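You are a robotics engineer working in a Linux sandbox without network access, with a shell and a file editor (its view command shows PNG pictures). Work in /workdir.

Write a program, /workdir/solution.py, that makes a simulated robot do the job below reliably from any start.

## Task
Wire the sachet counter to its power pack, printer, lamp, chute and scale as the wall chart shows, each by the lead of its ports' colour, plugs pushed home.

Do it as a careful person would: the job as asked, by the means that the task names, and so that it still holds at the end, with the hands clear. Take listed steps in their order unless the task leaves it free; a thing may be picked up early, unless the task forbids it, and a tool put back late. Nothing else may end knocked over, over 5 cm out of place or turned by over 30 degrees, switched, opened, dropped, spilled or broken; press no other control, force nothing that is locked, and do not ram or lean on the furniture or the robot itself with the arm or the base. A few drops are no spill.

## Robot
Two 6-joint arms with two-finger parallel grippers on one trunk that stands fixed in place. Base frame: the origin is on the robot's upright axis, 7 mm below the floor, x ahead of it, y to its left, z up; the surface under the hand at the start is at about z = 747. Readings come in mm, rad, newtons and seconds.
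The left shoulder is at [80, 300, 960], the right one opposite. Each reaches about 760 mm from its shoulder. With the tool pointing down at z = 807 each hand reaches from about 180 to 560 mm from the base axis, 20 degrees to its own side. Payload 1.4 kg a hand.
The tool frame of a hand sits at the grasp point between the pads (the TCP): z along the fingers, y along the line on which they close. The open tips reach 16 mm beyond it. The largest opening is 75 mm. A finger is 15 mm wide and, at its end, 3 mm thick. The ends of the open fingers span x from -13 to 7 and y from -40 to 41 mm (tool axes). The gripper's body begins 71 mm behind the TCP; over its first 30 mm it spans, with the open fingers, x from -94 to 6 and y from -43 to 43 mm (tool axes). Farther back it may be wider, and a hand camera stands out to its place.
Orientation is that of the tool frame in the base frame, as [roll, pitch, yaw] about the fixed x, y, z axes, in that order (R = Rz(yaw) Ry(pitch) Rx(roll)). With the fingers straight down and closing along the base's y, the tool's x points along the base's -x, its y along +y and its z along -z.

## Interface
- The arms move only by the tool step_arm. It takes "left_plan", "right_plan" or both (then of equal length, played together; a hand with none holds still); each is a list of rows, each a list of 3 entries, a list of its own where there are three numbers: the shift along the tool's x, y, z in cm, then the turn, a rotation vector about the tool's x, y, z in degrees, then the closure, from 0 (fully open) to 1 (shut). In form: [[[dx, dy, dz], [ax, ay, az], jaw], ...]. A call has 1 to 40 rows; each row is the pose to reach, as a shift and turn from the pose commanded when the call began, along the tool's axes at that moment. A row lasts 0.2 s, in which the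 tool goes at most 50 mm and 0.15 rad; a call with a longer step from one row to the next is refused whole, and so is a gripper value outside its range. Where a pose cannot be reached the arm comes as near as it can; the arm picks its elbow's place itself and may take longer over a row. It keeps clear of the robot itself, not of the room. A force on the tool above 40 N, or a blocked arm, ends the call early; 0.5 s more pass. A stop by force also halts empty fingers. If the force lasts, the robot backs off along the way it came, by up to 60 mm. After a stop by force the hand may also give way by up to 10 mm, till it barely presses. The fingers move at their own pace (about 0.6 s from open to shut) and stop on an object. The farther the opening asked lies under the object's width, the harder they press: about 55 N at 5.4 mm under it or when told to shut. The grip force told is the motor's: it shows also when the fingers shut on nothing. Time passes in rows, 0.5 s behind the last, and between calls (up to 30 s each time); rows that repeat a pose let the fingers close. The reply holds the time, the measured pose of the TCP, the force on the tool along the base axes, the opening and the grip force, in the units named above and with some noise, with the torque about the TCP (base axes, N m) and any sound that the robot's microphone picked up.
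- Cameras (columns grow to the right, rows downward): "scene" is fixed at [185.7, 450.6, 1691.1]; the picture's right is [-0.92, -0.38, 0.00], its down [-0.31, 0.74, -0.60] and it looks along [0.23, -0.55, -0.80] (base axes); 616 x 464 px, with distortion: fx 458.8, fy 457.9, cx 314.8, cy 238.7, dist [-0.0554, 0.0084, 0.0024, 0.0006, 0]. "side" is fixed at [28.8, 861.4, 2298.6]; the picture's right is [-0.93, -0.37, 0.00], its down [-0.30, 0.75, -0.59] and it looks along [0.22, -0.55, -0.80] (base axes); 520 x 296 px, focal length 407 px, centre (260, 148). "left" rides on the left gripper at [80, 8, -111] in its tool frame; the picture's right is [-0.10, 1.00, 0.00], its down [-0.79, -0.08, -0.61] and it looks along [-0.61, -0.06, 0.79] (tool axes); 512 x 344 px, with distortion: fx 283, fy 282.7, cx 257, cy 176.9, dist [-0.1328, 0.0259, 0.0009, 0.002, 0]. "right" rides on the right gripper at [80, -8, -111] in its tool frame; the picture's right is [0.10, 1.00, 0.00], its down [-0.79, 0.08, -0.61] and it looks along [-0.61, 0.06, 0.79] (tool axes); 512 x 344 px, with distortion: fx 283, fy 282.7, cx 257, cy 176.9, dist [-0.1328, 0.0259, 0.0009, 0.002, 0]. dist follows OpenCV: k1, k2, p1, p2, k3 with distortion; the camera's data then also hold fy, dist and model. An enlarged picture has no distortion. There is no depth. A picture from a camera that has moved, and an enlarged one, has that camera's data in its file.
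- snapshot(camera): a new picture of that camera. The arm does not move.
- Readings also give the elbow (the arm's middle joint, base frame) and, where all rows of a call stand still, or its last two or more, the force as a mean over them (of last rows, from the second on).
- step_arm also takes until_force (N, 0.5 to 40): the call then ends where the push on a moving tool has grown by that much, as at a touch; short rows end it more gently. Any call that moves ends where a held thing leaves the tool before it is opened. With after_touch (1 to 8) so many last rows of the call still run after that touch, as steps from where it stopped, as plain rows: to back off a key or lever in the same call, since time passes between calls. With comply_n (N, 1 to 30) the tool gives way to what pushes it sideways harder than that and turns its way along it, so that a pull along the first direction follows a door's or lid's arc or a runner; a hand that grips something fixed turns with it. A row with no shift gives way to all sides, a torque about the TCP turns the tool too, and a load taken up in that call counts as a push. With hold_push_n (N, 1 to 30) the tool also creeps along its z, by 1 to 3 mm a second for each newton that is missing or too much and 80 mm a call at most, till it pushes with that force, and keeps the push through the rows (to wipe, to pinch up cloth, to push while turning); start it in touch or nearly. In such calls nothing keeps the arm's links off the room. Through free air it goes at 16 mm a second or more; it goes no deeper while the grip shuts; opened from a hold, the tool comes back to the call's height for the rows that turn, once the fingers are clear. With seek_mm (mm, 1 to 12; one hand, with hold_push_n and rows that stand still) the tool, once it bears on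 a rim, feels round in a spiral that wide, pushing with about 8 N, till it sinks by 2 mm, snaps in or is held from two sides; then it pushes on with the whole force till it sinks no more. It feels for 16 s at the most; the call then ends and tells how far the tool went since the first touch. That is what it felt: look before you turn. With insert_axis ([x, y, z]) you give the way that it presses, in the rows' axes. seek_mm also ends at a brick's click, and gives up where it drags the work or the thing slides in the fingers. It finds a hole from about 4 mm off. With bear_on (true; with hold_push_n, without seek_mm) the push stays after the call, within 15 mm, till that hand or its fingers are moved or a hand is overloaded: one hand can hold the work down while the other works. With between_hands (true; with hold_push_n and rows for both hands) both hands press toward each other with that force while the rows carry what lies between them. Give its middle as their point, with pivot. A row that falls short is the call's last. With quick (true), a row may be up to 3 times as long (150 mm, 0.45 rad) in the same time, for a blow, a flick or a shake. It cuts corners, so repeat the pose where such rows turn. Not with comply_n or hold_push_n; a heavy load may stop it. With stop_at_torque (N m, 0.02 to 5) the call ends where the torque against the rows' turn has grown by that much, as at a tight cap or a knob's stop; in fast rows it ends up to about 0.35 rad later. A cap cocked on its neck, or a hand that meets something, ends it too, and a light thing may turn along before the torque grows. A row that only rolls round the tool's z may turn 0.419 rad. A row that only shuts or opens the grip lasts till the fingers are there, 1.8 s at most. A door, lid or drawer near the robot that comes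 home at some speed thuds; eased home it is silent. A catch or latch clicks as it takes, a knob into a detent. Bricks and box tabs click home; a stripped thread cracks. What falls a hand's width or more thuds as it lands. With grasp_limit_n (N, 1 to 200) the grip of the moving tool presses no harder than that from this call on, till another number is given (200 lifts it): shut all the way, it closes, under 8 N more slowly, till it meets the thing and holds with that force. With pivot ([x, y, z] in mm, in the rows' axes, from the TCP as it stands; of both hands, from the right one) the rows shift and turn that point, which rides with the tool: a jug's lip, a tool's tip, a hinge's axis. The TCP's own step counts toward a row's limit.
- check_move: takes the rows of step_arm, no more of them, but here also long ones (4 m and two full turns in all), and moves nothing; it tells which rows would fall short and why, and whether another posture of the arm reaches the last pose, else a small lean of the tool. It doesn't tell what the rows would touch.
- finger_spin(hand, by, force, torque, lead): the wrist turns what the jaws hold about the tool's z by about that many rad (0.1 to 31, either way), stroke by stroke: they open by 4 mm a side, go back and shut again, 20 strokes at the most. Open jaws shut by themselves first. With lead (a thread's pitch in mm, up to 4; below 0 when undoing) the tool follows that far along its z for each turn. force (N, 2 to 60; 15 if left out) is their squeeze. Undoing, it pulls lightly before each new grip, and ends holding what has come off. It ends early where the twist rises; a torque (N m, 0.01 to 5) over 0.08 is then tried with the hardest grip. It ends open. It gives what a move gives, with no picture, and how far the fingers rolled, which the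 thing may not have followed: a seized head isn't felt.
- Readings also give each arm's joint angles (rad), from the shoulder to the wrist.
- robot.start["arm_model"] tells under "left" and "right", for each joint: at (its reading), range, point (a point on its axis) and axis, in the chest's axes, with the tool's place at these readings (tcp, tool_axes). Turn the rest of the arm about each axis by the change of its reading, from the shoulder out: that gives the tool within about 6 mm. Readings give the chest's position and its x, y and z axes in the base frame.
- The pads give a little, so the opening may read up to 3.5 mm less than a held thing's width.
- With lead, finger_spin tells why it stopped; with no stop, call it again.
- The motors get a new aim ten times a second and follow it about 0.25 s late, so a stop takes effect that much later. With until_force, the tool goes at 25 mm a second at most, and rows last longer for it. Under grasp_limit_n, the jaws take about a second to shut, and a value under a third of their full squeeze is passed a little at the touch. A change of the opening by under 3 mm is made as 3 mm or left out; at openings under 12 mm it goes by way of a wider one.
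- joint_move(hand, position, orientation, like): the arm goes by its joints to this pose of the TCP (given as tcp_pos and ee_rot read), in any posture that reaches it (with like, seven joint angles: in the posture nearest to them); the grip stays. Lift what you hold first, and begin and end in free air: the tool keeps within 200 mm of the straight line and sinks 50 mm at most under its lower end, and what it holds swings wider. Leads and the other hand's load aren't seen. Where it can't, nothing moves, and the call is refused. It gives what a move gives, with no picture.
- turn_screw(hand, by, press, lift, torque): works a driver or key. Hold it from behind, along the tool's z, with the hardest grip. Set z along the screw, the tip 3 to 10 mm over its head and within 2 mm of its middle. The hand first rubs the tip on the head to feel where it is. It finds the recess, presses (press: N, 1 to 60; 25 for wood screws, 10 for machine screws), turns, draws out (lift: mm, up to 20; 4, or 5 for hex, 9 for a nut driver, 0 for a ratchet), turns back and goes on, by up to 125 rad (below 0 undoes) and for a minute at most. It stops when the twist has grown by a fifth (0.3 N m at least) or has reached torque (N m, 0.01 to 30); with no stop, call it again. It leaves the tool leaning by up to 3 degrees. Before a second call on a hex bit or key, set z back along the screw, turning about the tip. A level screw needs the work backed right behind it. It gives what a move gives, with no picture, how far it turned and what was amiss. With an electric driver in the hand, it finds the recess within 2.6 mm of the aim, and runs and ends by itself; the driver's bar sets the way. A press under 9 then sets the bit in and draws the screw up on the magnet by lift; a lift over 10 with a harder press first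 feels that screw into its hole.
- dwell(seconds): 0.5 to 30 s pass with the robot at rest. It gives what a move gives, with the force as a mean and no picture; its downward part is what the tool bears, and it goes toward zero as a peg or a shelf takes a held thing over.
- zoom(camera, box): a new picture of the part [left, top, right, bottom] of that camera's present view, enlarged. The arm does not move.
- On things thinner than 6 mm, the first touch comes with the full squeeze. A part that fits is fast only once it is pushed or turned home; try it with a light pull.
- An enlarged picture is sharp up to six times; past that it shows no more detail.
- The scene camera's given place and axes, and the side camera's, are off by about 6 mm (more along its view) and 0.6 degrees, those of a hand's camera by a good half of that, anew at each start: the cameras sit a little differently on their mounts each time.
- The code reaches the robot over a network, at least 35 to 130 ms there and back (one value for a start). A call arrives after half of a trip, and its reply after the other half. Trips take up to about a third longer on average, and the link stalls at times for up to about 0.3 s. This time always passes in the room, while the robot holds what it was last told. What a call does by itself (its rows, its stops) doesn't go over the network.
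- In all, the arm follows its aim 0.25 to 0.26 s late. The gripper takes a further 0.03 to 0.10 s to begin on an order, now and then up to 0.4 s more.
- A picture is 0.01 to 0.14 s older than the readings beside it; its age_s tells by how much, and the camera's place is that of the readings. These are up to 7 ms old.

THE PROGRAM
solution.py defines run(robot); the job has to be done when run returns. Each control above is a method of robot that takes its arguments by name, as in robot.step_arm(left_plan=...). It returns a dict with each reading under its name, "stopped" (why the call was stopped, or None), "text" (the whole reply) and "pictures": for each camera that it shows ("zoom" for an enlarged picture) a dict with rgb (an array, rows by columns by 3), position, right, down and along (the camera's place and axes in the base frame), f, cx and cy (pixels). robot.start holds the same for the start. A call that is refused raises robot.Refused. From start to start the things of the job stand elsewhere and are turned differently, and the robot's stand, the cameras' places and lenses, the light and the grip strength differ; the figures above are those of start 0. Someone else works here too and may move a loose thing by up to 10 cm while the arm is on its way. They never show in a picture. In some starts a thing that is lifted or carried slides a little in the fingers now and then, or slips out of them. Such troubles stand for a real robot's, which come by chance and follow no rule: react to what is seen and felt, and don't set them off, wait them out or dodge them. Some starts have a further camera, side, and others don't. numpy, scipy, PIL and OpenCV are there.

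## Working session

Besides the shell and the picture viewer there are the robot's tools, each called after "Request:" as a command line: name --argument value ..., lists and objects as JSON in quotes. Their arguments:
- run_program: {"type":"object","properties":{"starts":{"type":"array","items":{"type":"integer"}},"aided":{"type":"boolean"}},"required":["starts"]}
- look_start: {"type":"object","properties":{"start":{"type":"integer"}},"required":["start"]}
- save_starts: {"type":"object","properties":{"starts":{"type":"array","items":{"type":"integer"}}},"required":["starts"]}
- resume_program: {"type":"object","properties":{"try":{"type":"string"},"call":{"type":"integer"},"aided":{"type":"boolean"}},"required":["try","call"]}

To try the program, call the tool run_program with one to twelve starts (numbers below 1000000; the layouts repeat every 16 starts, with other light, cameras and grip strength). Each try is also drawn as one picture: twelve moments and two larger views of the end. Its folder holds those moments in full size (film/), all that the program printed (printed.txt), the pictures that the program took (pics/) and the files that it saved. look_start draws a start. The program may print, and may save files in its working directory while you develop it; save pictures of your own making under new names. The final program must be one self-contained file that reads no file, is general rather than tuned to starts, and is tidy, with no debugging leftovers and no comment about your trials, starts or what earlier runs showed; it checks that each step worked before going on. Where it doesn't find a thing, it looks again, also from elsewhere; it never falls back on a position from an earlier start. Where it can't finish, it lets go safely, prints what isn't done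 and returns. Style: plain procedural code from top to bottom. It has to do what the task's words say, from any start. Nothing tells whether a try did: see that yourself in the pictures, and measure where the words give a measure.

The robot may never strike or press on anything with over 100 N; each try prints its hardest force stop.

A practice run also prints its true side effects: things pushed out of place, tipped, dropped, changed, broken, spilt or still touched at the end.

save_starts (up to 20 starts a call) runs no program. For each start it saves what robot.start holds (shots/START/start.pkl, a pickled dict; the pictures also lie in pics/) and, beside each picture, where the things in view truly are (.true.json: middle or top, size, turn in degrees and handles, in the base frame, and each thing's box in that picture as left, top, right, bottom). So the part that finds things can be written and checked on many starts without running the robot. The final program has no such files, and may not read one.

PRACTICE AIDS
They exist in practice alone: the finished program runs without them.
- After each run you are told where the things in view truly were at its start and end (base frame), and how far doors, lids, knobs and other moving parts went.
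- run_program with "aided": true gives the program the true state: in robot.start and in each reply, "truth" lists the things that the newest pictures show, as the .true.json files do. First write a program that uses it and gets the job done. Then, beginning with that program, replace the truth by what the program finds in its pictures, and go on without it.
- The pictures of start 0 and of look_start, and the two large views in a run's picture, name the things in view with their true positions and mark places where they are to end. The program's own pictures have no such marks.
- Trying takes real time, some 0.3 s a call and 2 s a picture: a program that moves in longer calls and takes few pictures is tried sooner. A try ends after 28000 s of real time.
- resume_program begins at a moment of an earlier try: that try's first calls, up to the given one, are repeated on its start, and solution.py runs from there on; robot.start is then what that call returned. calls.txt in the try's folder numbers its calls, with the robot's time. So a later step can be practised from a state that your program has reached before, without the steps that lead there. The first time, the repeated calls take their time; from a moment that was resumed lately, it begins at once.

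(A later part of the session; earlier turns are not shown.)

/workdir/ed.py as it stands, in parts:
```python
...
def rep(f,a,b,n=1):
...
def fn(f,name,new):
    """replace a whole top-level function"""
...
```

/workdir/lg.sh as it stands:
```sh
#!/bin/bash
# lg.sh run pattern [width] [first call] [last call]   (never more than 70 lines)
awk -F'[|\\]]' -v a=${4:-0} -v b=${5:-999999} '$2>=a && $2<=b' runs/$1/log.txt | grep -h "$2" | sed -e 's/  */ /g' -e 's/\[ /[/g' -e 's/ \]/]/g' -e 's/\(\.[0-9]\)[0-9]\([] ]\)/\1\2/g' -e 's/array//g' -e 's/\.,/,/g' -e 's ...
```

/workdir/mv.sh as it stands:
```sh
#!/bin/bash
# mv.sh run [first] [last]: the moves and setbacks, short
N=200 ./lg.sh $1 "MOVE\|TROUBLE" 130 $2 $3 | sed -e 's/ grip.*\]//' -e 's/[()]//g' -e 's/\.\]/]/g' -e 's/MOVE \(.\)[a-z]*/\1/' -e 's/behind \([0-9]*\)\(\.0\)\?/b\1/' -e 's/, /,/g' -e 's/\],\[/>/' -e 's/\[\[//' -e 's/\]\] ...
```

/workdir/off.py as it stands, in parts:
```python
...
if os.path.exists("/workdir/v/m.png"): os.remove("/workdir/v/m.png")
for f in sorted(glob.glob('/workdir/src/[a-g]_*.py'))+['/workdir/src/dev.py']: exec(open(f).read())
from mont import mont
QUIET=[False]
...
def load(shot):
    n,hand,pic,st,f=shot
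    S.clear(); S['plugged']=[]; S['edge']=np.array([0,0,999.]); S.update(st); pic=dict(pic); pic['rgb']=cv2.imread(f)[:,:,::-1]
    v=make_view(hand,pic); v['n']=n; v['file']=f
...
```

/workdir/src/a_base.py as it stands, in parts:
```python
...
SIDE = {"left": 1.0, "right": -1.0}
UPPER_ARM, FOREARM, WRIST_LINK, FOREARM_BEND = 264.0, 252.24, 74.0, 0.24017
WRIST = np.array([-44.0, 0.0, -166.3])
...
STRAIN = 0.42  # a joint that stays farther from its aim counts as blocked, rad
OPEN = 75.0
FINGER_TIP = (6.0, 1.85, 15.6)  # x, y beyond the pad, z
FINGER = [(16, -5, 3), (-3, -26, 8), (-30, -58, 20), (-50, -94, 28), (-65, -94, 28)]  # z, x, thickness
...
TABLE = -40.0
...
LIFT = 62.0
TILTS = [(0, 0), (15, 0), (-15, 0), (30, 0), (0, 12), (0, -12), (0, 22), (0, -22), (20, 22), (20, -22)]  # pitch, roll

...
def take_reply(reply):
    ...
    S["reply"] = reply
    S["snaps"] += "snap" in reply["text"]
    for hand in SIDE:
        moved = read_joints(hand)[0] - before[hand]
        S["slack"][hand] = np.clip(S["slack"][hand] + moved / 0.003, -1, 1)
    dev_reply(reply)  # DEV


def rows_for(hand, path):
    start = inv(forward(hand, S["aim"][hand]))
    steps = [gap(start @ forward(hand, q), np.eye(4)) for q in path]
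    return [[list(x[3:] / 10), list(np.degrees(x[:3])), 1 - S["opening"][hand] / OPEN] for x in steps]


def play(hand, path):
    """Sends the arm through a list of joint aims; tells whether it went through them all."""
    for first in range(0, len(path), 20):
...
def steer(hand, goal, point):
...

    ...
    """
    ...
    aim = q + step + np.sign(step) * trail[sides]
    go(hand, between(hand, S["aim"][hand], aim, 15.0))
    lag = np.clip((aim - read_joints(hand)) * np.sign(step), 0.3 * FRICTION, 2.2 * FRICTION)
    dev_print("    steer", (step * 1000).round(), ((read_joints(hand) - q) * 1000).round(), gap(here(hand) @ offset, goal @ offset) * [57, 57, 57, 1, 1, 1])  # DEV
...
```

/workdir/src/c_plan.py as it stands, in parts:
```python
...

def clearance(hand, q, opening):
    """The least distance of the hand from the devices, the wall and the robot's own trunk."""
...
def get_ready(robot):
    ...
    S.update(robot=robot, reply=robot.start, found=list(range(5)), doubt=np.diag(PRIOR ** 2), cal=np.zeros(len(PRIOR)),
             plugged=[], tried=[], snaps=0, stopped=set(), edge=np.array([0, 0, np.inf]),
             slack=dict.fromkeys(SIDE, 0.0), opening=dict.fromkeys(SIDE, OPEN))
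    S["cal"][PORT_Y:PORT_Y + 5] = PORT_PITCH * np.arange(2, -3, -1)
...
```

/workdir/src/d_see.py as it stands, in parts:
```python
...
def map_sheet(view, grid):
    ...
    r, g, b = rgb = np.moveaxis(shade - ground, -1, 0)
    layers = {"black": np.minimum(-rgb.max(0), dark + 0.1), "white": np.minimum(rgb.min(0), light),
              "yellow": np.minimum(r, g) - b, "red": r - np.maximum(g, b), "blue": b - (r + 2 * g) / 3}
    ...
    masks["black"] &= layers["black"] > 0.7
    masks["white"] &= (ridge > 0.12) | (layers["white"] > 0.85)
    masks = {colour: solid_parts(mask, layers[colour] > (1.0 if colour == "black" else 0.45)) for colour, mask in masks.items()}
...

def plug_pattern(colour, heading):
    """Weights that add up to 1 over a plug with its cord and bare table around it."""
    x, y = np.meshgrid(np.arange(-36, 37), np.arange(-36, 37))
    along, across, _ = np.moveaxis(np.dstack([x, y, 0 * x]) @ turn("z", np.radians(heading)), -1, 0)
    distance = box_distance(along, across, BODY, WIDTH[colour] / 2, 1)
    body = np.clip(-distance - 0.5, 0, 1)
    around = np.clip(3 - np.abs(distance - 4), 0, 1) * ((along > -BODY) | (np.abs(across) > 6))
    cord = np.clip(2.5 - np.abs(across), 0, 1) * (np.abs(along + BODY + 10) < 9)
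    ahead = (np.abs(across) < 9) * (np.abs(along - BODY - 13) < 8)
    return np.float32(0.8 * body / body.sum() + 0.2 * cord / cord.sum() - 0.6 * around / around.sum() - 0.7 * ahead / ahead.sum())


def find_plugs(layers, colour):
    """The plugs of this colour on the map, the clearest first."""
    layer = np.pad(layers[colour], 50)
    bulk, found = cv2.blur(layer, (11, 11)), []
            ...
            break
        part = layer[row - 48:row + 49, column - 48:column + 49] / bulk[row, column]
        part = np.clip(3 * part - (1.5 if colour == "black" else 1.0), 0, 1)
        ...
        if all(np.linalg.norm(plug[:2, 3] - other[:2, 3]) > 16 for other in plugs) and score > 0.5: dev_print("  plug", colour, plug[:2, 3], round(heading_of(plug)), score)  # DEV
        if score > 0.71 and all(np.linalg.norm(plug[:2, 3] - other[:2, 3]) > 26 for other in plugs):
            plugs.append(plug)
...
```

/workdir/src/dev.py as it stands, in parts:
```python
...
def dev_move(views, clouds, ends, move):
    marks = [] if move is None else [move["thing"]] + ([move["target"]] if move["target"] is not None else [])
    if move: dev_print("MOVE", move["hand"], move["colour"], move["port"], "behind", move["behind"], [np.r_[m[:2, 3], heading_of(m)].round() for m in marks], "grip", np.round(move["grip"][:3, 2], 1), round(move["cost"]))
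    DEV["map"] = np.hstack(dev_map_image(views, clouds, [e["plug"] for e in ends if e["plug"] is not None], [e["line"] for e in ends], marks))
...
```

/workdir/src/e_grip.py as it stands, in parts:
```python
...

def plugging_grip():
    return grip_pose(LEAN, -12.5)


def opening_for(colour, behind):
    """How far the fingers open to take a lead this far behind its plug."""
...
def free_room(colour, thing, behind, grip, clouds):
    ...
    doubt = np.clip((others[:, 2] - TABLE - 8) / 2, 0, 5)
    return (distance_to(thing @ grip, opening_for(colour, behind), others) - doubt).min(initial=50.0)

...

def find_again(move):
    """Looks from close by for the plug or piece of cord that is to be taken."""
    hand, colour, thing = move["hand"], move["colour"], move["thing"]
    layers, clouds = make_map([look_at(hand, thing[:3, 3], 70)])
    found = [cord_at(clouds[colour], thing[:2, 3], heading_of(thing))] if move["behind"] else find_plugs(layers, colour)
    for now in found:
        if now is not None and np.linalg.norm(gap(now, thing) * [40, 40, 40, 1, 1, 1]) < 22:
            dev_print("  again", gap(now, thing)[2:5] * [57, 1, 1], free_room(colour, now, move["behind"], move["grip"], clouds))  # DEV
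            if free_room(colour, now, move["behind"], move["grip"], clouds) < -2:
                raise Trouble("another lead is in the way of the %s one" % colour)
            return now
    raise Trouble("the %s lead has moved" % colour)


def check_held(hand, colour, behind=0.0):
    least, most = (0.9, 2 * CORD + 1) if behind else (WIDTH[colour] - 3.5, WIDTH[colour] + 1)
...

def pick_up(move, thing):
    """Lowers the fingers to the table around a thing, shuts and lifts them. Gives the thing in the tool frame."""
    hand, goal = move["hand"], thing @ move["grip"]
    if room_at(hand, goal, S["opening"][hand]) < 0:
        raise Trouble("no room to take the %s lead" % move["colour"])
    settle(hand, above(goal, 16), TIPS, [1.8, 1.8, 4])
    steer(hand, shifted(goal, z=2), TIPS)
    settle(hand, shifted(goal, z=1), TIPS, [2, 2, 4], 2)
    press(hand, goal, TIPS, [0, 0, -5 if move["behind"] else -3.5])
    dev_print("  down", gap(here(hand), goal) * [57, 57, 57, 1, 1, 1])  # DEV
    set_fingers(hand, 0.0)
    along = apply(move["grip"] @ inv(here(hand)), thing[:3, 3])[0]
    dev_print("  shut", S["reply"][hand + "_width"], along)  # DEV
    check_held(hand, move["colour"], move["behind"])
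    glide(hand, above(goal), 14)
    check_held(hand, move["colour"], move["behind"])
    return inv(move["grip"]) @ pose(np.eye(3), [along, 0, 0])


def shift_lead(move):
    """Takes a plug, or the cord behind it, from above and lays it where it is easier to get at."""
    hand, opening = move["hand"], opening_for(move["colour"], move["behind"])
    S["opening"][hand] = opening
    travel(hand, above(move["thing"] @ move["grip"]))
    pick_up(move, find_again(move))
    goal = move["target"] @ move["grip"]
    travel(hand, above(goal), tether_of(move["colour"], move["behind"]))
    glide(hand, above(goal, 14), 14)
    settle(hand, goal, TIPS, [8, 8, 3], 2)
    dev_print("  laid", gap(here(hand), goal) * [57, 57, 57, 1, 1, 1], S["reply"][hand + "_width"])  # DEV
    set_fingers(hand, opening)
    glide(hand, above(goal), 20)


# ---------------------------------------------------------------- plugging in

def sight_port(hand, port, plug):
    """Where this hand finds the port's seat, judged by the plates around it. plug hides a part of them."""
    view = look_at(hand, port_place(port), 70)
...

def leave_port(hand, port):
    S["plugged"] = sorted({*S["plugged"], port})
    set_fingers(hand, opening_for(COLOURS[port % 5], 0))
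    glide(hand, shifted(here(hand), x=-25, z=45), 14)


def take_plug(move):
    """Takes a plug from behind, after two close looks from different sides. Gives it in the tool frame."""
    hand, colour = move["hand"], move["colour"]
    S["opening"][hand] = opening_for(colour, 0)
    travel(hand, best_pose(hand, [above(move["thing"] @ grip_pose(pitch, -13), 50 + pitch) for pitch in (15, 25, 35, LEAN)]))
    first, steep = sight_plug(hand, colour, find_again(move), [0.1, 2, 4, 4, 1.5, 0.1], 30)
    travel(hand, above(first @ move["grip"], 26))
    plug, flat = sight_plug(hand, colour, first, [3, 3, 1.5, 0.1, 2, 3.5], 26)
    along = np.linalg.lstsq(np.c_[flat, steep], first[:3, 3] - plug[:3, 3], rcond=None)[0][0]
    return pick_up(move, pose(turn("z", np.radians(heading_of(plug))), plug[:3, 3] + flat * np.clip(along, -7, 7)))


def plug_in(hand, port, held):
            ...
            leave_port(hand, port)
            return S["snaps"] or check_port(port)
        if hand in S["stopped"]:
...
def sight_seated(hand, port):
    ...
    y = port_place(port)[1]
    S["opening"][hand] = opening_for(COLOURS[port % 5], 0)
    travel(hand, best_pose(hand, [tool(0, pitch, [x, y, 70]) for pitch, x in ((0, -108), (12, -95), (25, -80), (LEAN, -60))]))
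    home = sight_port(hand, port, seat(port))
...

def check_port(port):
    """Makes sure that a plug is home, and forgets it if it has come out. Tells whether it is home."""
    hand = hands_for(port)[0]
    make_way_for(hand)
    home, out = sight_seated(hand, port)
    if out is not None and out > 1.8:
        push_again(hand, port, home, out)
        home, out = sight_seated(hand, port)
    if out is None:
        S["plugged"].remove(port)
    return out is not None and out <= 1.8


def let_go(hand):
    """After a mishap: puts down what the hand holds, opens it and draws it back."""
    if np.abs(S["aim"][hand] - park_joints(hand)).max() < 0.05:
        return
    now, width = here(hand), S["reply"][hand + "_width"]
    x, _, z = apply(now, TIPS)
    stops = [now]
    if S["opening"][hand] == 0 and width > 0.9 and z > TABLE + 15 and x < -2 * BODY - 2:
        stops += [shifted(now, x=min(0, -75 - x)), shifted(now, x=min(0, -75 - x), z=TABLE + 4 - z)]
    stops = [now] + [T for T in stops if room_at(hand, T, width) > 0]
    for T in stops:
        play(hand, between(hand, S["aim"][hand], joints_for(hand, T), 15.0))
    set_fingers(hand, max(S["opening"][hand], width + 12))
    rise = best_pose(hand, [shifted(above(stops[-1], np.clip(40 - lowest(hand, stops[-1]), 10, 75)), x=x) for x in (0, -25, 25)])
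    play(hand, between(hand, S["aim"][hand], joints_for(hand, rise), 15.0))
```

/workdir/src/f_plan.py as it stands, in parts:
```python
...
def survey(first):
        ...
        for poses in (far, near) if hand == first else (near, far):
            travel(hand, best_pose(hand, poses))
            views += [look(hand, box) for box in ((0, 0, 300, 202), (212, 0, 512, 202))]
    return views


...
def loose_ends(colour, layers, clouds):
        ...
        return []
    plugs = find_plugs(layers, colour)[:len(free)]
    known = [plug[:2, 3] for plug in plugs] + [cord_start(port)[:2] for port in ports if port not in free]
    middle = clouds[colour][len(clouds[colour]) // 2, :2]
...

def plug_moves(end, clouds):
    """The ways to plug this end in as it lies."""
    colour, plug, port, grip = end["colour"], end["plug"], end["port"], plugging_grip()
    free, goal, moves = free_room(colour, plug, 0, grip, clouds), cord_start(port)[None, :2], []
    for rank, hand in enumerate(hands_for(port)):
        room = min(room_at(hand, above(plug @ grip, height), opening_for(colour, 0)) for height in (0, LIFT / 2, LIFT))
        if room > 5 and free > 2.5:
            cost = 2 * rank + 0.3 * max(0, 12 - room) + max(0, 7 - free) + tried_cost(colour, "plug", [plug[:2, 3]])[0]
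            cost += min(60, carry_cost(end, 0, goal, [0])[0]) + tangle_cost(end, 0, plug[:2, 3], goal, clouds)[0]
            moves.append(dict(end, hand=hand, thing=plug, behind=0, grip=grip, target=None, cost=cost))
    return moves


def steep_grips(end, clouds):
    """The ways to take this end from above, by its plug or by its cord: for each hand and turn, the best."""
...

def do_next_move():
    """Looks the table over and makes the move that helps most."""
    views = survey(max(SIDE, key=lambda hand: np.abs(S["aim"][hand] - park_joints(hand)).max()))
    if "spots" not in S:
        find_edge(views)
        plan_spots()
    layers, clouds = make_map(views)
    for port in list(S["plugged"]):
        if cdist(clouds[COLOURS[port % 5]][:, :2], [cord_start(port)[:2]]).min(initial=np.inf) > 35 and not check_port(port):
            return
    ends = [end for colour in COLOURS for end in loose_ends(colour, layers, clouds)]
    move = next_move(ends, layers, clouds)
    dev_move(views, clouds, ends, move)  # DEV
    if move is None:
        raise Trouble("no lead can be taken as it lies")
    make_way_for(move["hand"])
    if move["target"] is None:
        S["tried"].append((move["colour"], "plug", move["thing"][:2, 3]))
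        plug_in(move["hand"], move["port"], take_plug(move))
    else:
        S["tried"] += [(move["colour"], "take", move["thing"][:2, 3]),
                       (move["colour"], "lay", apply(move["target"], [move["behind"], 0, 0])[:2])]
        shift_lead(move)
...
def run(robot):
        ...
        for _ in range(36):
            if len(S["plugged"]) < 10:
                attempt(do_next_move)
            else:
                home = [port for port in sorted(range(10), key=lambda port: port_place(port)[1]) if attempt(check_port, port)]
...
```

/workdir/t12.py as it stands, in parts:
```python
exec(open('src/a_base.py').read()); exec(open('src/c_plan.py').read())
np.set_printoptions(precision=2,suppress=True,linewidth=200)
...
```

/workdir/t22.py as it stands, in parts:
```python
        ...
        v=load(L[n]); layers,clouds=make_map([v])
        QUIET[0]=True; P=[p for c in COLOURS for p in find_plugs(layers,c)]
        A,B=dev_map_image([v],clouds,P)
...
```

```bash
cd /workdir && ./lg.sh 022_start2 "push\|>>\|seated\|touch\|ease\|held" 90 442 504; cat snaps.py | head -20; python3 snaps.py 022 | cut -c1-400; grep -h "  held" runs/022_start*/log.txt | sed 's/.*held//; s/[][]//g' | python3 -c "
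import sys,numpy as np
a=np.loadtxt(sys.stdin); print(len(a),a.mean(0).round(1),a.std(0).round(1),a.min(0),a.max(0))"
```

```text
[460] held [0.0 -1.8 -0.8 3.4 -0.2 0.9] 16.1
[463] touch [-1. 2.2 -2.6]
[464] push 5 [-0.7 2.6 -2.0] [-6.5 -0.1 0.2] [0.4 0.3 0.1]
[465] push 9 [-0.9 2.5 -2.1] [-12.5 1.4 -0.1] [0.2 0.4 0.]
[466] push 13 [-0.8 2.5 -2.3] [-13.2 0.4 0.3] [0.2 0.5 0.0]
[469] held [-1.2 2.3 -1.8 5.9 0.1 -0.0] 16.1
[472] touch [0.9 -0.0 -1.0]
[473] push 5 [2.9 0.7 -0.5] [-3.5 0.4 -2.8] [-0.2 0.0 -0.1]
[474] push 9 [4.7 1.1 -0.6] [-6.4 -0.2 -1.9] [-0.4 0.1 -0.0]
[475] push 13 [6.0 1.0 -0.7] [-13.5 1.4 0.] [-0.4 0.0 0.1]
[476] push 17 [6.5 0.8 -0.9] [-14.0 0.7 -3.7] [-0.6 0.0 0.1]
[477] >> ['heard: snap']
[477] push 21 [10. 0.9 -1.0] [-18.2 0.7 -2.1] [-0.5 -0.0 0.3]
[504] seated 6 2.4 [1.31, 1.37, 1.36, 1.2]
import re,sys,glob
for d in sorted(sum([glob.glob('runs/%s_start*'%a) for a in sys.argv[1:]],[])):
    out=[]; port=None; last=None; snap=False
    for l in open(d+'/log.txt'):
        m=re.search(r'\]   port (\d)',l)
        if m: port=int(m.group(1)); last=None
        if 'snap' in l: snap=True
        m=re.search(r'\]   push (\d+) \[(.*?)\] \[(.*?)\]',l)
        if m:
            f=-float(m.group(3).split()[0])
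            if snap: out.append((port%5,'%s:%s/%.0f'%('KWYRB'[port%5],last,f))); snap=False
            last='%.0f'%f
    print(d[5:],' '.join(o[1] for o in sorted(out)))
022_start0 K:12/14 K:15/20 W:10/12 Y:14/17 Y:6/10 R:10/13 R:14/24 B:12/18 B:12/22
022_start1 K:10/11 K:12/15 W:12/12 Y:13/20 Y:8/11 R:11/17 R:12/13 B:13/14 B:15/15
022_start2 K:11/15 K:13/17 W:14/13 W:14/18 Y:13/16 Y:15/16 R:13/16 R:16/22 B:19/26 B:20/26
022_start3 K:12/12 K:15/18 W:13/14 W:13/16 Y:10/10 Y:6/10 R:10/21 R:12/17 B:12/13 B:12/17
022_start4 K:13/18 K:15/26 Y:11/14 Y:13/15 R:12/12 R:13/15 B:12/17 B:14/16
022_start5 W:17/18 Y:11/19 Y:9/12 Y:None/4 R:11/17 R:8/11 B:13/27
62 [-0.   0.3 -0.   2.4  0.1  0.3 13.1] [0.6 2.3 0.4 1.7 0.3 0.9 2.2] [-1.39 -5.51 -1.89 -0.74 -0.49 -1.06 11.2 ] [ 1.92 11.3   1.02  9.21  1.    4.07 16.5 ]
```

```bash
cd /workdir && cp -r src src_022 && cat > /tmp/e.py <<'EOF'
from ed import *
A,C,D,E,F=['src/'+f for f in ('a_base.py','c_plan.py','d_see.py','e_grip.py','f_plan.py')]
rep(A,'''TILTS = [''','''SKEWS = (0, 12, -12, 24, -24)  # how far the hand may be turned from a plug, which the closing fingers bring into line
TILTS = [''')
rep(A,'''OPEN = 75.0
''','''OPEN, EMPTY = 75.0, 0.6
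''')
rep(A,'''    S["snaps"] += "snap" in reply["text"]
''','''    S["snaps"] += "snap" in reply["text"]
    if "pop" in reply["text"]:
        S["snapped"], S["suspect"] = set(), list(S["plugged"])
''')
fn(A,'rows_for','''def rows_for(hand, path):
    start, rows, spin = inv(forward(hand, S["aim"][hand])), [], np.zeros(3)
    for q in path:
        step = gap(start @ forward(hand, q), np.eye(4))
        spin = step[:3] if step[:3] @ spin > -1 else step[:3] * (1 - 2 * np.pi / np.linalg.norm(step[:3]))
        rows.append([list(step[3:] / 10), list(np.degrees(spin)), 1 - S["opening"][hand] / OPEN])
    return rows
''')
rep(A,'''    go(hand, between(hand, S["aim"][hand], aim, 15.0))
    lag''','''    go(hand, between(hand, S["aim"][hand], aim, max(4.0, np.linalg.norm(miss[3:]) / 5)))
    lag''')
fn(C,'clearance','''def arm_balls(hand, q, opening):
    """The middles, in the base frame, and the radii of balls that outline the hand and the wrist's motors."""
    balls, T = hand_points(hand, opening), forward(hand, q)
    link = turn("z", -SIDE[hand] * q[0]) @ turn("y", q[1] + q[2] + q[3])
    motors = apply(T, WRIST) + np.array([[-62, 0, 0], [0, 0, -WRIST_LINK]]) @ link.T
    return np.concatenate([apply(T, balls[:, :3]), motors]), np.append(balls[:, 3], [36, 42])


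def to_trunk(points, radius):
    shelf = np.maximum(points[:, 0] - TRUNK_FRONT, np.abs(points[:, 2] - TRUNK_MIDDLE) - TRUNK_HALF)
    shoulder = np.maximum(np.hypot(points[:, 0] - 60, np.abs(points[:, 1]) - 300) - 46, points[:, 2] - 1000)
    return (np.minimum(shelf, shoulder) - radius).min()


def clearance(hand, q, opening):
    """The least distance of the hand from the devices, the wall and the trunk, which the robot avoids by its readings."""
    points, radius = arm_balls(hand, q + S["cal"][HAND_AT[hand]:][:6], opening)
    x, y, z = apply(inv(bench_in_base(S["cal"])), points).T
    ports = [port_place(port)[1] for port in S["found"]]
    room = min((np.maximum(-x, z - 220) - radius).min(), to_trunk(points, radius), to_trunk(*arm_balls(hand, q, opening)) - 5)
    if len(ports) == 10:
        weights = np.max([WEIGHTS[0] - x, max(ports) + WEIGHTS[1] - y, z - TABLE - 70], axis=0)
        room = min(room, (weights - radius).min(), (y - min(ports) + 175 - radius).min())
    return room
''')
rep(C,'''plugged=[], tried=[], snaps=0, stopped=set(), edge=np.array([0, 0, np.inf]),
             slack''','''plugged=[], snapped=set(), suspect=[], snaps=0, tried=[], sighted=[], stopped=set(),
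             edge=np.array([0, 0, np.inf]), slack''')
rep(D,'''"white": np.minimum(rgb.min(0), light),''','''"white": np.minimum(rgb.min(0), light) + np.minimum(0.6 * ridge, 0.09),''')
rep(D,'''(ridge > 0.12) | (layers["white"] > 0.85)''','''(ridge > 0.08) | (layers["white"] > 0.75)''')
fn(D,'plug_pattern','''def plug_pattern(colour, heading):
    """Weights that add up to 1 over a plug with its cord and bare table around it. A pin may pass for white."""
    x, y = np.meshgrid(np.arange(-40, 41), np.arange(-40, 41))
    along, across, _ = np.moveaxis(np.dstack([x, y, 0 * x]) @ turn("z", np.radians(heading)), -1, 0)
    distance = box_distance(along, across, BODY, WIDTH[colour] / 2, 1)
    clear = (np.abs(along) > BODY + (11 if colour == "white" else 4)) & (np.abs(along) < BODY + 24)
    body = np.clip(-distance - 0.5, 0, 1)
    around = np.clip(3 - np.abs(distance - 4), 0, 1) * ((along > -BODY) | (np.abs(across) > 6))
    cord = np.clip(2.5 - np.abs(across), 0, 1) * clear * (along < 0)
    ahead = (np.abs(across) < 9) * clear * (along > 0)
    return np.float32(0.8 * body / body.sum() + 0.2 * cord / cord.sum() - 0.6 * around / around.sum() - 0.7 * ahead / ahead.sum())
''')
rep(D,'''np.pad(layers[colour], 50)''','''np.pad(layers[colour], 52)''')
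rep(D,'''layer[row - 48:row + 49, column - 48:column + 49]''','''layer[row - 50:row + 51, column - 50:column + 51]''')
rep(E,'''def plugging_grip():
    return grip_pose(LEAN, -12.5)
''','''def plugging_grip(skew=0, pitch=LEAN):
    return pose(turn("z", np.radians(skew)), [-6, 0, 0]) @ grip_pose(pitch, -6)
''')
fn(E,'opening_for','''def opening_for(colour, behind=0.0, grip=np.eye(4)):
    """How far the fingers open to take a lead this far behind its plug."""
    return 15.0 if behind else WIDTH[colour] + 12 + 18 * abs(grip[0, 1])
''')
rep(E,'''distance_to(thing @ grip, opening_for(colour, behind), others)''','''distance_to(thing @ grip, opening_for(colour, behind, grip), others)''')
fn(E,'find_again','''def find_again(move):
    """Looks from close by for the plug or piece of cord that is to be taken. From there, shadows pass for black."""
    hand, colour, thing = move["hand"], move["colour"], move["thing"]
    layers, clouds = make_map([look_at(hand, thing[:3, 3], 70)])
    found = [cord_at(clouds[colour], thing[:2, 3], heading_of(thing))] if move["behind"] else find_plugs(layers, colour)
    del clouds["black"]
    for now in found:
        if now is not None and np.linalg.norm(gap(now, thing) * [40, 40, 40, 1, 1, 1]) < 22:
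            dev_print("  again", gap(now, thing)[2:5] * [57, 1, 1], free_room(colour, now, move["behind"], move["grip"], clouds))  # DEV
            if free_room(colour, now, move["behind"], move["grip"], clouds) < -2:
                raise Trouble("another lead is in the way of the %s one" % colour)
            return now
    S["sighted"] = [] if move["behind"] else found
    raise Trouble("the %s lead does not lie as it seemed to" % colour)
''')
fn(E,'check_held','''def check_held(hand, colour, behind=0.0, flat=True):
    """Raises unless the fingers hold a cord, a plug, or, with flat, a plug the right way up."""
    least, most = (WIDTH[colour] - 3.5, WIDTH[colour] + 1) if flat else (2 * RADIUS - 3.5, 2 * WIDTH[colour] - 12)
    if not (EMPTY if behind else least) < S["reply"][hand + "_width"] < (2 * CORD + 1 if behind else most):
        raise Trouble("the fingers do not hold the %s lead" % colour)
''')
fn(E,'pick_up','''def pick_up(move, thing):
    """Lowers the fingers to the table around a thing, shuts and lifts them. Tells how far ahead it sits in them."""
    hand, goal = move["hand"], thing @ move["grip"]
    if room_at(hand, goal, S["opening"][hand]) < 0:
        raise Trouble("no room to take the %s lead" % move["colour"])
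    S["sighted"], aim = [], goal
    settle(hand, above(goal, 16), TIPS, [1.8, 1.8, 4])
    for _ in range(2):
        steer(hand, shifted(aim, z=2), TIPS)
        settle(hand, aim, TIPS, [2, 2, 3], 2)
        press(hand, aim, TIPS, [0, 0, -5.5 if move["behind"] else -3.5])
        dev_print("  down", gap(here(hand), goal) * [57, 57, 57, 1, 1, 1])  # DEV
        miss = (apply(here(hand), TIPS) - apply(goal, TIPS))[:2]
        if abs(miss @ goal[:2, 1]) < 2.5 or not move["behind"]:
            break
        aim = shifted(goal, *(-0.7 * miss))
    set_fingers(hand, 0.0)
    along = apply(move["grip"] @ inv(here(hand)), thing[:3, 3])[0]
    dev_print("  shut", S["reply"][hand + "_width"], along)  # DEV
    check_held(hand, move["colour"], move["behind"], move["target"] is None)
    glide(hand, above(goal), 14)
    check_held(hand, move["colour"], move["behind"], move["target"] is None)
    return along


def release(hand, place, height=LIFT):
    """Opens the hand and lifts it off a place. A bent cord stays wedged in it until it is wide open."""
    opening = max(S["opening"][hand], min(S["reply"][hand + "_width"] + 13, 30))
    set_fingers(hand, opening)
    for rise in (min(18, height), height):
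        q = joints_for(hand, best_pose(hand, [shifted(above(place, rise), x=x) for x in (0, -rise / 3, rise / 3)], 4))
        play(hand, between(hand, S["aim"][hand], q, 15.0))
        S["opening"][hand] = max(opening, min(opening + 2 * clearance(hand, q, opening) - 6, 60))
''')
fn(E,'shift_lead','''def shift_lead(move):
    """Takes a plug, or the cord behind it, from above and lays it where it is easier to get at.

    A flat plug that stands on its edge is tipped over on the way.
    """
    hand, colour, grip = move["hand"], move["colour"], move["grip"]
    S["opening"][hand] = opening_for(colour, move["behind"])
    travel(hand, above(move["thing"] @ grip))
    pick_up(move, find_again(move))
    goal = shifted(move["target"] @ grip, z=2)
    if 2 * CORD + 1 < S["reply"][hand + "_width"] < WIDTH[colour] - 3.5:
        rolls = np.array([0.85, -0.85]) - np.arctan2(grip[1, 2], -grip[2, 2])
        goal = best_pose(hand, [move["target"] @ pose(turn("x", roll), [0, 0, 12]) @ grip for roll in rolls])
    travel(hand, above(goal), tether_of(colour, move["behind"]))
    glide(hand, above(goal, 10), 14)
    settle(hand, goal, TIPS, [8, 8, 3], 2)
    dev_print("  laid", gap(here(hand), goal) * [57, 57, 57, 1, 1, 1], S["reply"][hand + "_width"])  # DEV
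    release(hand, goal)
''')
fn(E,'leave_port','''def leave_port(hand, port):
    S["plugged"] = sorted({*S["plugged"], port})
    if S["snaps"]:
        S["snapped"].add(port)
    set_fingers(hand, opening_for(COLOURS[port % 5]))
    glide(hand, shifted(here(hand), x=-25, z=45), 14)
''')
fn(E,'take_plug','''def take_plug(move):
    """Takes a plug from behind, after two close looks from different sides. Gives it in the tool frame."""
    hand, colour = move["hand"], move["colour"]
    S["opening"][hand] = opening_for(colour, 0, move["grip"])
    travel(hand, best_pose(hand, [above(move["thing"] @ plugging_grip(move["skew"], pitch), 65) for pitch in (15, 25, 35, LEAN)]))
    first, steep = sight_plug(hand, colour, find_again(move), [0.1, 2, 4, 4, 1.5, 0.1], 30)
    travel(hand, above(first @ move["grip"], 26))
    plug, flat = sight_plug(hand, colour, first, [3, 3, 1.5, 0.1, 2, 3.5], 26)
    along = np.linalg.lstsq(np.c_[flat, steep], first[:3, 3] - plug[:3, 3], rcond=None)[0][0]
    ahead = pick_up(move, pose(turn("z", np.radians(heading_of(plug))), plug[:3, 3] + flat * np.clip(along, -7, 7)))
    return inv(plugging_grip()) @ pose(np.eye(3), [ahead, 0, 0])
''')
rep(E,'''    S["opening"][hand] = opening_for(COLOURS[port % 5], 0)
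''','''    S["opening"][hand] = opening_for(COLOURS[port % 5])
''')
fn(E,'check_port','''def check_port(port):
    """Makes sure that a plug is home, and forgets it if it has come out. Tells whether it is home."""
    def is_home():
        return out is not None and out < (3.2 if port in S["snapped"] else 1.8)

    hand = hands_for(port)[0]
    make_way_for(hand)
    home, out = sight_seated(hand, port)
    if out is not None and not is_home():
        push_again(hand, port, home, out)
        home, out = sight_seated(hand, port)
    if out is None:
        S["plugged"].remove(port)
        S["snapped"].discard(port)
    return is_home()
''')
fn(E,'let_go','''def let_go(hand):
    """After a mishap: puts down what the hand holds, opens it and draws it back."""
    if np.abs(S["aim"][hand] - park_joints(hand)).max() < 0.05:
        return
    now, width = here(hand), S["reply"][hand + "_width"]
    x, _, z = apply(now, TIPS)
    stops = [now]
    if S["opening"][hand] == 0 and width > EMPTY and z > TABLE + 15 and x < -2 * BODY - 2:
        lower = [shifted(now, x=min(0, -75 - x), z=share * (TABLE + 6 - z)) for share in (0, 0.25, 0.5, 0.75, 1)]
        stops += itertools.takewhile(lambda T: room_at(hand, T, width) > 0, lower)
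    for T in stops:
        play(hand, between(hand, S["aim"][hand], joints_for(hand, T), 8.0))
    release(hand, stops[-1], np.clip(40 - lowest(hand, stops[-1]), 10, 75))
''')
rep(F,'''        make_way_for(hand)
        S["opening"][hand] = 0.0
''','''        make_way_for(hand)
''')
rep(F,'''            travel(hand, best_pose(hand, poses))
''','''            travel(hand, best_pose(hand, poses))
            if S["opening"][hand] and set_fingers(hand, 0.0) > EMPTY:
                raise Trouble("a lead hangs in the %s hand" % hand)
''')
rep(F,'''    plugs = find_plugs(layers, colour)[:len(free)]
''','''    plugs = [next((near for near in S["sighted"] if np.linalg.norm(near[:2, 3] - plug[:2, 3]) < 10), plug)
             for plug in find_plugs(layers, colour)[:len(free)]]
''')
fn(F,'plug_moves','''def plug_moves(end, clouds):
    """The ways to plug this end in as it lies."""
    colour, plug, goal, moves = end["colour"], end["plug"], cord_start(end["port"])[None, :2], []
    carry = min(60, carry_cost(end, 0, goal, [0])[0]) + tangle_cost(end, 0, plug[:2, 3], goal, clouds)[0]
    for (rank, hand), skew in itertools.product(enumerate(hands_for(end["port"])), SKEWS):
        grip = plugging_grip(skew)
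        free = free_room(colour, plug, 0, grip, clouds)
        room = min(room_at(hand, above(plug @ grip, height), opening_for(colour, 0, grip)) for height in (0, LIFT / 2, LIFT))
        if room > 5 and free > 2.5:
            cost = carry + 2 * rank + 0.25 * abs(skew) + 0.5 * max(0, 14 - room) + max(0, 7 - free)
            cost += tried_cost(colour, "plug", [plug[:2, 3]])[0]
            moves.append(dict(end, hand=hand, thing=plug, behind=0, grip=grip, skew=skew, target=None, cost=cost))
    return moves
''')
fn(F,'do_next_move','''def do_next_move():
    """Looks the table over and makes the move that helps most. A try that fails is remembered twice."""
    views = survey(max(SIDE, key=lambda hand: np.abs(S["aim"][hand] - park_joints(hand)).max()))
    if "spots" not in S:
        find_edge(views)
        plan_spots()
    layers, clouds = make_map(views)
    ends = [end for colour in COLOURS for end in loose_ends(colour, layers, clouds)]
    move = next_move(ends, layers, clouds)
    dev_move(views, clouds, ends, move)  # DEV
    if move is None:
        raise Trouble("no lead can be taken as it lies")
    make_way_for(move["hand"])
    if move["target"] is None:
        S["tried"] += [(move["colour"], "plug", move["thing"][:2, 3])] * 2
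        plug_in(move["hand"], move["port"], take_plug(move))
    else:
        S["tried"] += [(move["colour"], "lay", apply(move["target"], [move["behind"], 0, 0])[:2])]
        S["tried"] += [(move["colour"], "take", move["thing"][:2, 3])] * 2
        shift_lead(move)
    S["tried"].pop()
''')
rep(F,'''            if len(S["plugged"]) < 10:
                attempt(do_next_move)
''','''            while S["suspect"]:
                attempt(check_port, S["suspect"].pop())
            if len(S["plugged"]) < 10:
                attempt(do_next_move)
''')
rep('src/dev.py','''np.round(move["grip"][:3, 2], 1), round(move["cost"]))''','''np.round(move["grip"][:3, 2], 1), round(move["cost"]), "s%d" % move["skew"] if move.get("skew") else "")''')
rep('off.py',"S['plugged']=[];","S['plugged']=[]; S['sighted']=[];")
EOF
python3 - < /tmp/e.py; grep -n "62 + MAP" src/d_see.py; cat t25.py; grep -n "plugging_grip\|opening_for" src/[a-f]_*.py | cut -c1-150
```

```text
186:        found.append((scores.max(), lying(*(np.array([column + dx, row + dy]) - 62 + MAP_CORNER), 5 * step)))
# margin between the last true plug's score and the first spare one
from t20 import *
import off
LOG=[]
off.dev_print=lambda *a: LOG.append(a) if a[0]=='  plug' else None
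res={c:([],[]) for c in COLOURS}; ims=[]
for folder in sys.argv[1:]:
    edge=None
    for sv in surveys(folder)[::4]:
        views=[load(s) for s in sv]
        if edge is None: find_edge(views); edge=S['edge']
        S['edge']=edge
        L,C=make_map(views)
        for c in COLOURS:
            LOG.clear(); find_plugs(L,c); done=[]; sc=[]
            for _,_,p,h,s in LOG:
                if not any(np.linalg.norm(p-q)<26 for q in done): done.append(p); sc.append(int(100*s))
            n=2-sum(COLOURS[p%5]==c for p in S['plugged']); sc+=[0,0,0]
            res[c][0].extend(sc[:n]); res[c][1].append(sc[n])
        ims.append(dev_map_image(views,C)[1][:,150:950,::-1])
for c in COLOURS: print(c,sorted(res[c][0])[:8],sorted(res[c][1])[-8:])
ims=ims[2::3][:8]
cv2.imwrite('v/m.png',cv2.resize(np.vstack([np.hstack(ims[i:i+2]) for i in range(0,len(ims)-1,2)]),None,fx=0.8,fy=0.8,interpolation=cv2.INTER_AREA))
src/e_grip.py:10:def plugging_grip():
src/e_grip.py:14:def opening_for(colour, behind):
src/e_grip.py:46:    return (distance_to(thing @ grip, opening_for(colour, behind), others) - doubt).min(initial=50.0)
src/e_grip.py:102:    hand, opening = move["hand"], opening_for(move["colour"], move["behind"])
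src/e_grip.py:170:    set_fingers(hand, opening_for(COLOURS[port % 5], 0))
src/e_grip.py:177:    S["opening"][hand] = opening_for(colour, 0)
src/e_grip.py:188:    colour, grip = COLOURS[port % 5], plugging_grip()
src/e_grip.py:225:    home = seat(port) @ plugging_grip()
src/e_grip.py:233:    S["opening"][hand] = opening_for(COLOURS[port % 5], 0)
src/e_grip.py:245:    colour, grip = COLOURS[port % 5], plugging_grip()
src/f_plan.py:54:        able = [room_at(hand, lying(*spot) @ plugging_grip(), 29.0) > 6 for spot in S["spots"]]
src/f_plan.py:120:    colour, plug, port, grip = end["colour"], end["plug"], end["port"], plugging_grip()
src/f_plan.py:123:        room = min(room_at(hand, above(plug @ grip, height), opening_for(colour, 0)) for height in (0, LIFT / 2, LIFT))
src/f_plan.py:139:        opening, best = opening_for(colour, behind), {}Traceback (most recent call last):
  File "<stdin>", line 3, in <module>
  File "/workdir/ed.py", line 3, in rep
    p='/workdir/src/'+f; s=open(p).read(); assert s.count(a)==n,(f,a,s.count(a)); open(p,'w').write(s.replace(a,b))
                           ~~~~^^^
FileNotFoundError: [Errno 2] No such file or directory: '/workdir/src/src/a_base.py'
```

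```bash
cd /workdir && sed -i "s#\['src/'+f for f in#[f for f in#; s/@ grip_pose(pitch, -6)/@ grip_pose(pitch, -6.5)/; s#rep('src/dev.py'#rep('dev.py'#; s#rep('off.py'#rep('../off.py'#" /tmp/e.py && python3 - < /tmp/e.py && cat > t34.py <<'EOF'
# plug detections against the truth in the surveys; white clouds
from t20 import *
import off
LOG=[]
off.dev_print=lambda *a: LOG.append(a) if a[0]=='  plug' else None
ims=[]; stats={c:[0,0] for c in COLOURS}; T={c:[] for c in COLOURS}; Fs={c:[] for c in COLOURS}
step=int(os.environ.get('STEP',4))
for folder in sys.argv[1:]:
    edge=None; svs=surveys(folder)
    for sv in svs[int(os.environ.get('OFF',0))::step]:
        views=[load(s) for s in sv]
        if edge is None: find_edge(views); edge=S['edge']
        S['edge']=edge
        L,C=make_map(views); P=[]
        for c in COLOURS:
            LOG.clear(); found=find_plugs(L,c); done=[]; sc=[]
            for _,_,p,h,s in LOG:
                if not any(np.linalg.norm(p-q)<26 for q in done): done.append(p); sc.append(int(100*s))
            n=2-len(ports_of(c)); sc+=[0,0,0]; P+=found[:n]
            if len(C[c])>60: T[c]+=[(s,folder[-2:]+':%d'%sv[-1][0]) for s in sc[:n]]
            if n: Fs[c].append((sc[n],folder[-2:]+':%d'%sv[-1][0]))
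        if len(ports_of('white'))<2 and len(C['white'])>60:
            a,b=dev_map_image(views,C,P); b[(a==[0,255,0]).all(2)]=(0,255,0); b=b[:,170:930,::-1].copy(); cv2.putText(b,folder[-2:]+':%d'%sv[-1][0],(4,300),0,0.7,(0,255,255),2); ims.append(b)
for c in COLOURS: print(c,*['%d(%s)'%t for t in sorted(T[c])[:5]],'|',*['%d(%s)'%t for t in sorted(Fs[c])[-4:]])
ims=ims[::max(1,len(ims)//12)][:12]
while len(ims)%3: ims.append(ims[0]*0)
cv2.imwrite(os.environ.get('OUT','v/m.png'),cv2.resize(np.vstack([np.hstack(ims[i:i+3]) for i in range(0,len(ims),3)]),None,fx=0.7,fy=0.7,interpolation=cv2.INTER_AREA))
EOF
time (OUT=v/a.png python3 t34.py 022_start4 022_start3 022_start1 > /tmp/1.txt & OUT=v/b.png python3 t34.py 022_start0 022_start2 022_start5 > /tmp/2.txt; wait); cat /tmp/1.txt /tmp/2.txt
```

```text
black 77(t1:98) 78(t1:237) 78(t1:397) 78(t1:533) 78(t1:730) | 63(t4:101) 64(t1:237) 64(t1:397) 64(t1:533)
white 72(t3:761) 74(t1:533) 80(t3:761) 81(t3:258) 81(t3:649) | 70(t4:683) 76(t4:446) 89(t4:101) 89(t4:289)
yellow 90(t4:1178) 92(t4:101) 92(t4:289) 93(t4:446) 93(t4:575) | 69(t1:237) 69(t1:397) 69(t1:533) 69(t1:98)
red 83(t3:494) 85(t3:388) 92(t4:289) 93(t3:649) 93(t3:761) | 61(t3:494) 70(t4:101) 77(t3:649) 86(t3:761)
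blue 78(t4:575) 78(t4:683) 84(t4:289) 85(t1:237) 85(t4:446) | 0(t4:446) 0(t4:575) 0(t4:683) 50(t1:533)
black 86(t0:102) 87(t0:726) 87(t2:709) 88(t2:1057) 88(t2:877) | 67(t2:549) 68(t2:1057) 73(t5:98) 75(t2:877)
white 88(t0:1006) 88(t0:439) 89(t0:1169) 90(t0:1317) 90(t0:859) | 0(t5:98) 50(t0:726) 53(t0:612) 64(t2:98)
yellow 66(t0:726) 72(t0:859) 84(t0:612) 91(t0:1317) 92(t0:1006) | 59(t5:402) 61(t2:238) 61(t5:98) 62(t2:98)
red 96(t2:238) 96(t2:98) 96(t2:98) 97(t0:102) 97(t0:102) | 52(t2:238) 52(t5:98) 54(t2:357) 66(t2:98)
blue 79(t2:238) 83(t2:549) 83(t2:709) 86(t2:357) 91(t2:549) | 0(t5:577) 0(t5:98) 51(t5:402) 53(t5:263)
real	1m21.386s
user	2m31.836s
sys	0m0.867s
```

View /workdir/v/a.png

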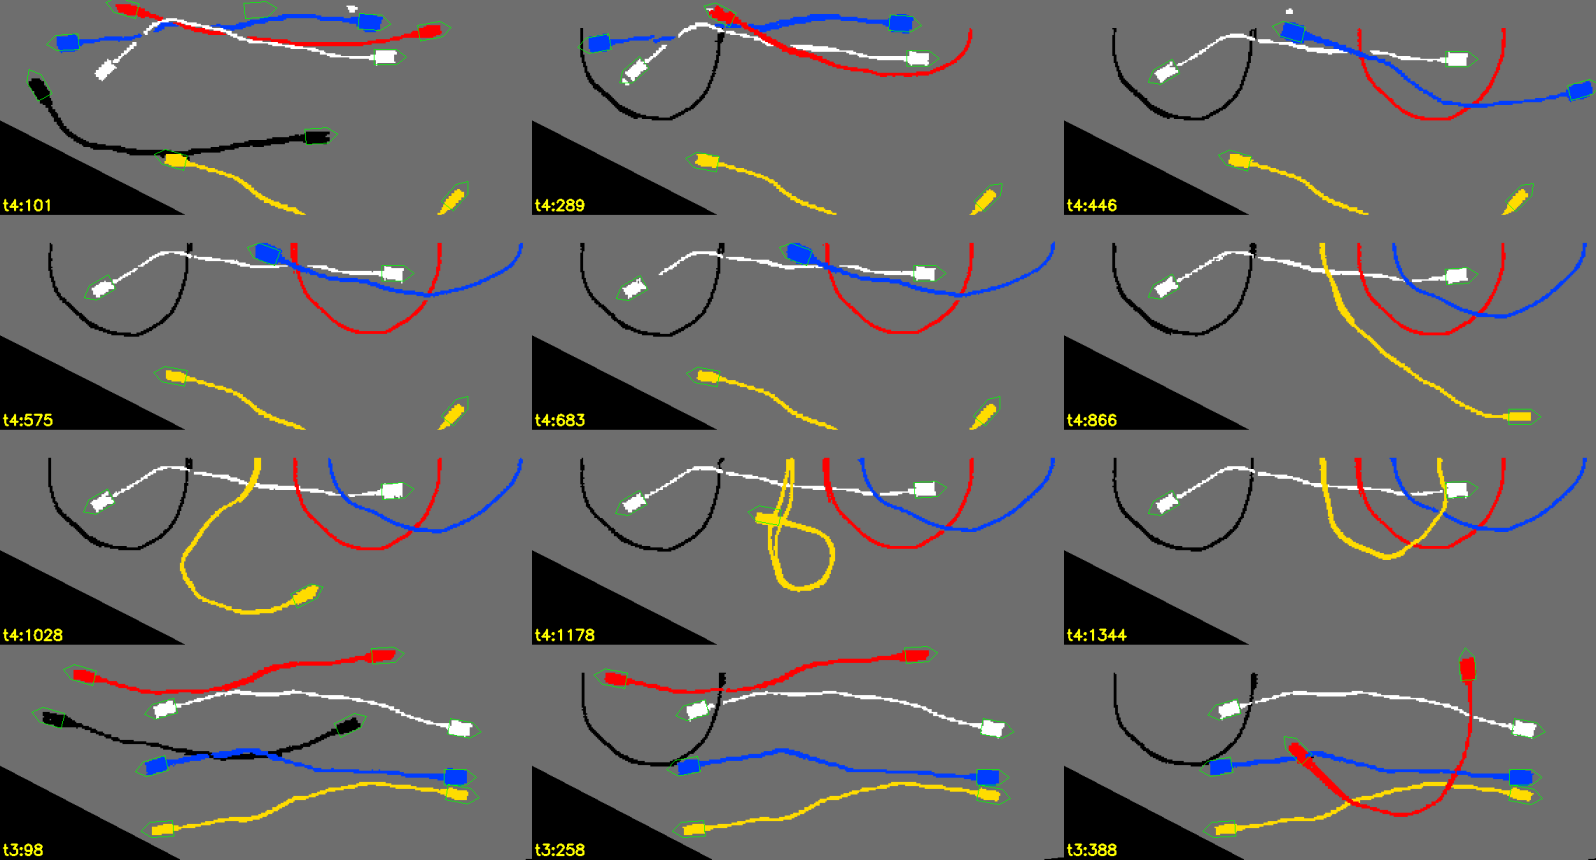

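```bash
cd /workdir && python3 - <<'EOF'
from ed import *
rep('d_see.py','def find_plugs(layers, colour):','def find_plugs(layers, clouds, colour):')
rep('d_see.py','''        if score > 0.71 and all(''','''        on_lead = np.sum(cdist(clouds[colour][:, :2], [plug[:2, 3]]) < 16) > 30
        if score > 0.71 and on_lead and all(''')
rep('e_grip.py','find_plugs(layers, colour)','find_plugs(layers, clouds, colour)')
rep('f_plan.py','find_plugs(layers, colour)','find_plugs(layers, clouds, colour)')
rep('../t34.py','find_plugs(L,c)','find_plugs(L,C,c)')
rep('../t22.py','find_plugs(layers,c)','find_plugs(layers,clouds,c)')
rep('../mv.sh',"'s/ grip.*\\]//'","'s/ grip.*\\]//'")
EOF
(python3 t26.py 022_start4:101,908,1028 > /tmp/1.txt & python3 t26.py 022_start0:290,490,1138 > /tmp/2.txt; wait); cat /tmp/1.txt /tmp/2.txt | sed 's/array//g; s/  */ /g' | cut -d' ' -f2- | cut -c1-150; cat src/[a-f]_*.py src/dev.py > solution.py; python3 -m pyflakes solution.py 2>&1 | head
```

```text
101 0.4 MOVE left black 5 behind 0 [([-129., 313., 30.])] grip [ 0.7 0. -0.7] 74 
908 0.3 MOVE right yellow 7 behind 0 [([-218., -209., -55.]), ([-210., -135., -100.])] grip [-0. 0. -1.] 17 
1028 0.3 MOVE left yellow 7 behind 45.0 [([-259., -23., -72.]), ([-208., 4., -120.])] grip [ 0. 0. -1.] 32 
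290 0.2 MOVE right blue 4 behind 0 [([-159., -29., 80.]), ([-150., -35., 60.])] grip [ 0. 0. -1.] 33 
490 0.3 MOVE left black 5 behind 0 [([-146., 248., 100.])] grip [ 0.7 -0.1 -0.7] 76 s-12
1138 0.2 MOVE right yellow 7 behind 45.0 [([-228., -281., -96.]), ([-176., 11., 140.])] grip [-0. -0.4 -0.9] 51 
python3.13: No module named pyflakes
```

```bash
cd /workdir && cat > t35.py <<'EOF'
from t20 import *
for a in sys.argv[1:]:
    folder,n,colour=a.split(':'); svs=surveys(folder); QUIET[0]=True
    sv=min(svs,key=lambda s:abs(s[-1][0]-int(n))); views=[load(s) for s in sv]
    L,C=make_map(views); ends=[e for c in COLOURS for e in loose_ends(c,L,C)]
    for end in ends:
        if end['colour']==colour and end['plug'] is not None:
            end['over']=crossings(end,L,C); plug=end['plug']; goal=cord_start(end['port'])[None,:2]
            print(a,end['port'],hands_for(end['port']),{c:(int(x.min()),int(x.max())) for c,x in end['over'].items()},carry_cost(end,0,goal,[0]),tangle_cost(end,0,plug[:2,3],goal,C))
            for h in hands_for(end['port']):
                print('  ',h,[(s,round(free_room(colour,plug,0,plugging_grip(s),C)),[round(room_at(h,above(plug@plugging_grip(s),z),30)) for z in (0,31,62)]) for s in SKEWS])
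EOF
python3 t35.py 022_start4:908:yellow 022_start4:1028:yellow 022_start0:290:blue 022_start0:1138:yellow 022_start5:505:blue 022_start1:433:blue 022_start2:1057:black
```

```text
022_start4:908:yellow 7 ['right', 'left'] {'white': (365, 374)} [0.] [35.]
   right [(0, 33, [2, 2, 2]), (12, 25, [-19, -20, -20]), (-12, 34, [-14, -14, -14]), (24, 21, [-19, -36, -36]), (-24, 27, [-54, -54, -54])]
   left [(0, 33, [16, 16, 16]), (12, 25, [-8, -8, -8]), (-12, 34, [44, 44, 43]), (24, 21, [-23, -27, -27]), (-24, 27, [55, 60, 60])]
022_start4:1028:yellow 7 ['right', 'left'] {'white': (359, 370)} [0.] [35.]
   right [(0, 44, [-68, -68, -68]), (12, 45, [-29, -29, -29]), (-12, 45, [-103, -103, -103]), (24, 46, [-21, -51, -37]), (-24, 50, [-134, -134, -134])]
   left [(0, 44, [6, 6, 6]), (12, 45, [-18, -21, -21]), (-12, 45, [25, 25, 25]), (24, 46, [-19, -45, -39]), (-24, 50, [39, 39, 39])]
022_start0:290:blue 4 ['right', 'left'] {'red': (79, 181)} [0.] [41.1]
   right [(0, 6, [66, 69, 69]), (12, 5, [70, 81, 82]), (-12, 5, [41, 42, 42]), (24, 5, [62, 62, 62]), (-24, 3, [16, 17, 17])]
   left [(0, 6, [-85, -85, -85]), (12, 5, [-119, -119, -120]), (-12, 5, [-47, -47, -47]), (24, 5, [-150, -150, -150]), (-24, 3, [-2, -2, -2])]
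022_start0:1138:yellow 7 ['right'] {'red': (230, 265)} [0.] [36.]
   right [(0, 20, [-68, -68, -68]), (12, 16, [-38, -38, -38]), (-12, 15, [-95, -95, -95]), (24, 13, [-4, -4, -4]), (-24, 11, [-119, -119, -119])]
022_start5:505:blue 4 ['right', 'left'] {'red': (120, 122)} [0.] [37.]
   right [(0, 4, [75, 75, 76]), (12, 6, [54, 54, 54]), (-12, 4, [71, 96, 98]), (24, 10, [35, 35, 35]), (-24, 6, [60, 91, 91])]
   left [(0, 4, [-134, -134, -134]), (12, 6, [-164, -164, -164]), (-12, 4, [-102, -102, -109]), (24, 10, [-191, -191, -191]), (-24, 6, [-65, -65, -65])]
022_start1:433:blue 4 ['right', 'left'] {'red': (117, 159)} [0.] [37.3]
   right [(0, 2, [97, 98, 98]), (12, -1, [76, 76, 76]), (-12, 3, [97, 97, 98]), (24, -2, [54, 54, 55]), (-24, 7, [91, 91, 98])]
   left [(0, 2, [-66, -73, -84]), (12, -1, [-102, -102, -102]), (-12, 3, [-25, -25, -37]), (24, -2, [-134, -134, -134]), (-24, 7, [22, 22, 22])]
022_start2:1057:black 0 ['left', 'right'] {'white': (148, 162)} [0.] [36.]
   left [(0, 20, [72, 90, 100]), (12, 21, [57, 77, 77]), (-12, 17, [88, 88, 89]), (24, 20, [52, 52, 52]), (-24, 14, [66, 66, 67])]
   right [(0, 20, [-35, -35, -35]), (12, 21, [7, 7, 7]), (-12, 17, [-71, -71, -71]), (24, 20, [36, 36, 35]), (-24, 14, [-103, -103, -103])]
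```

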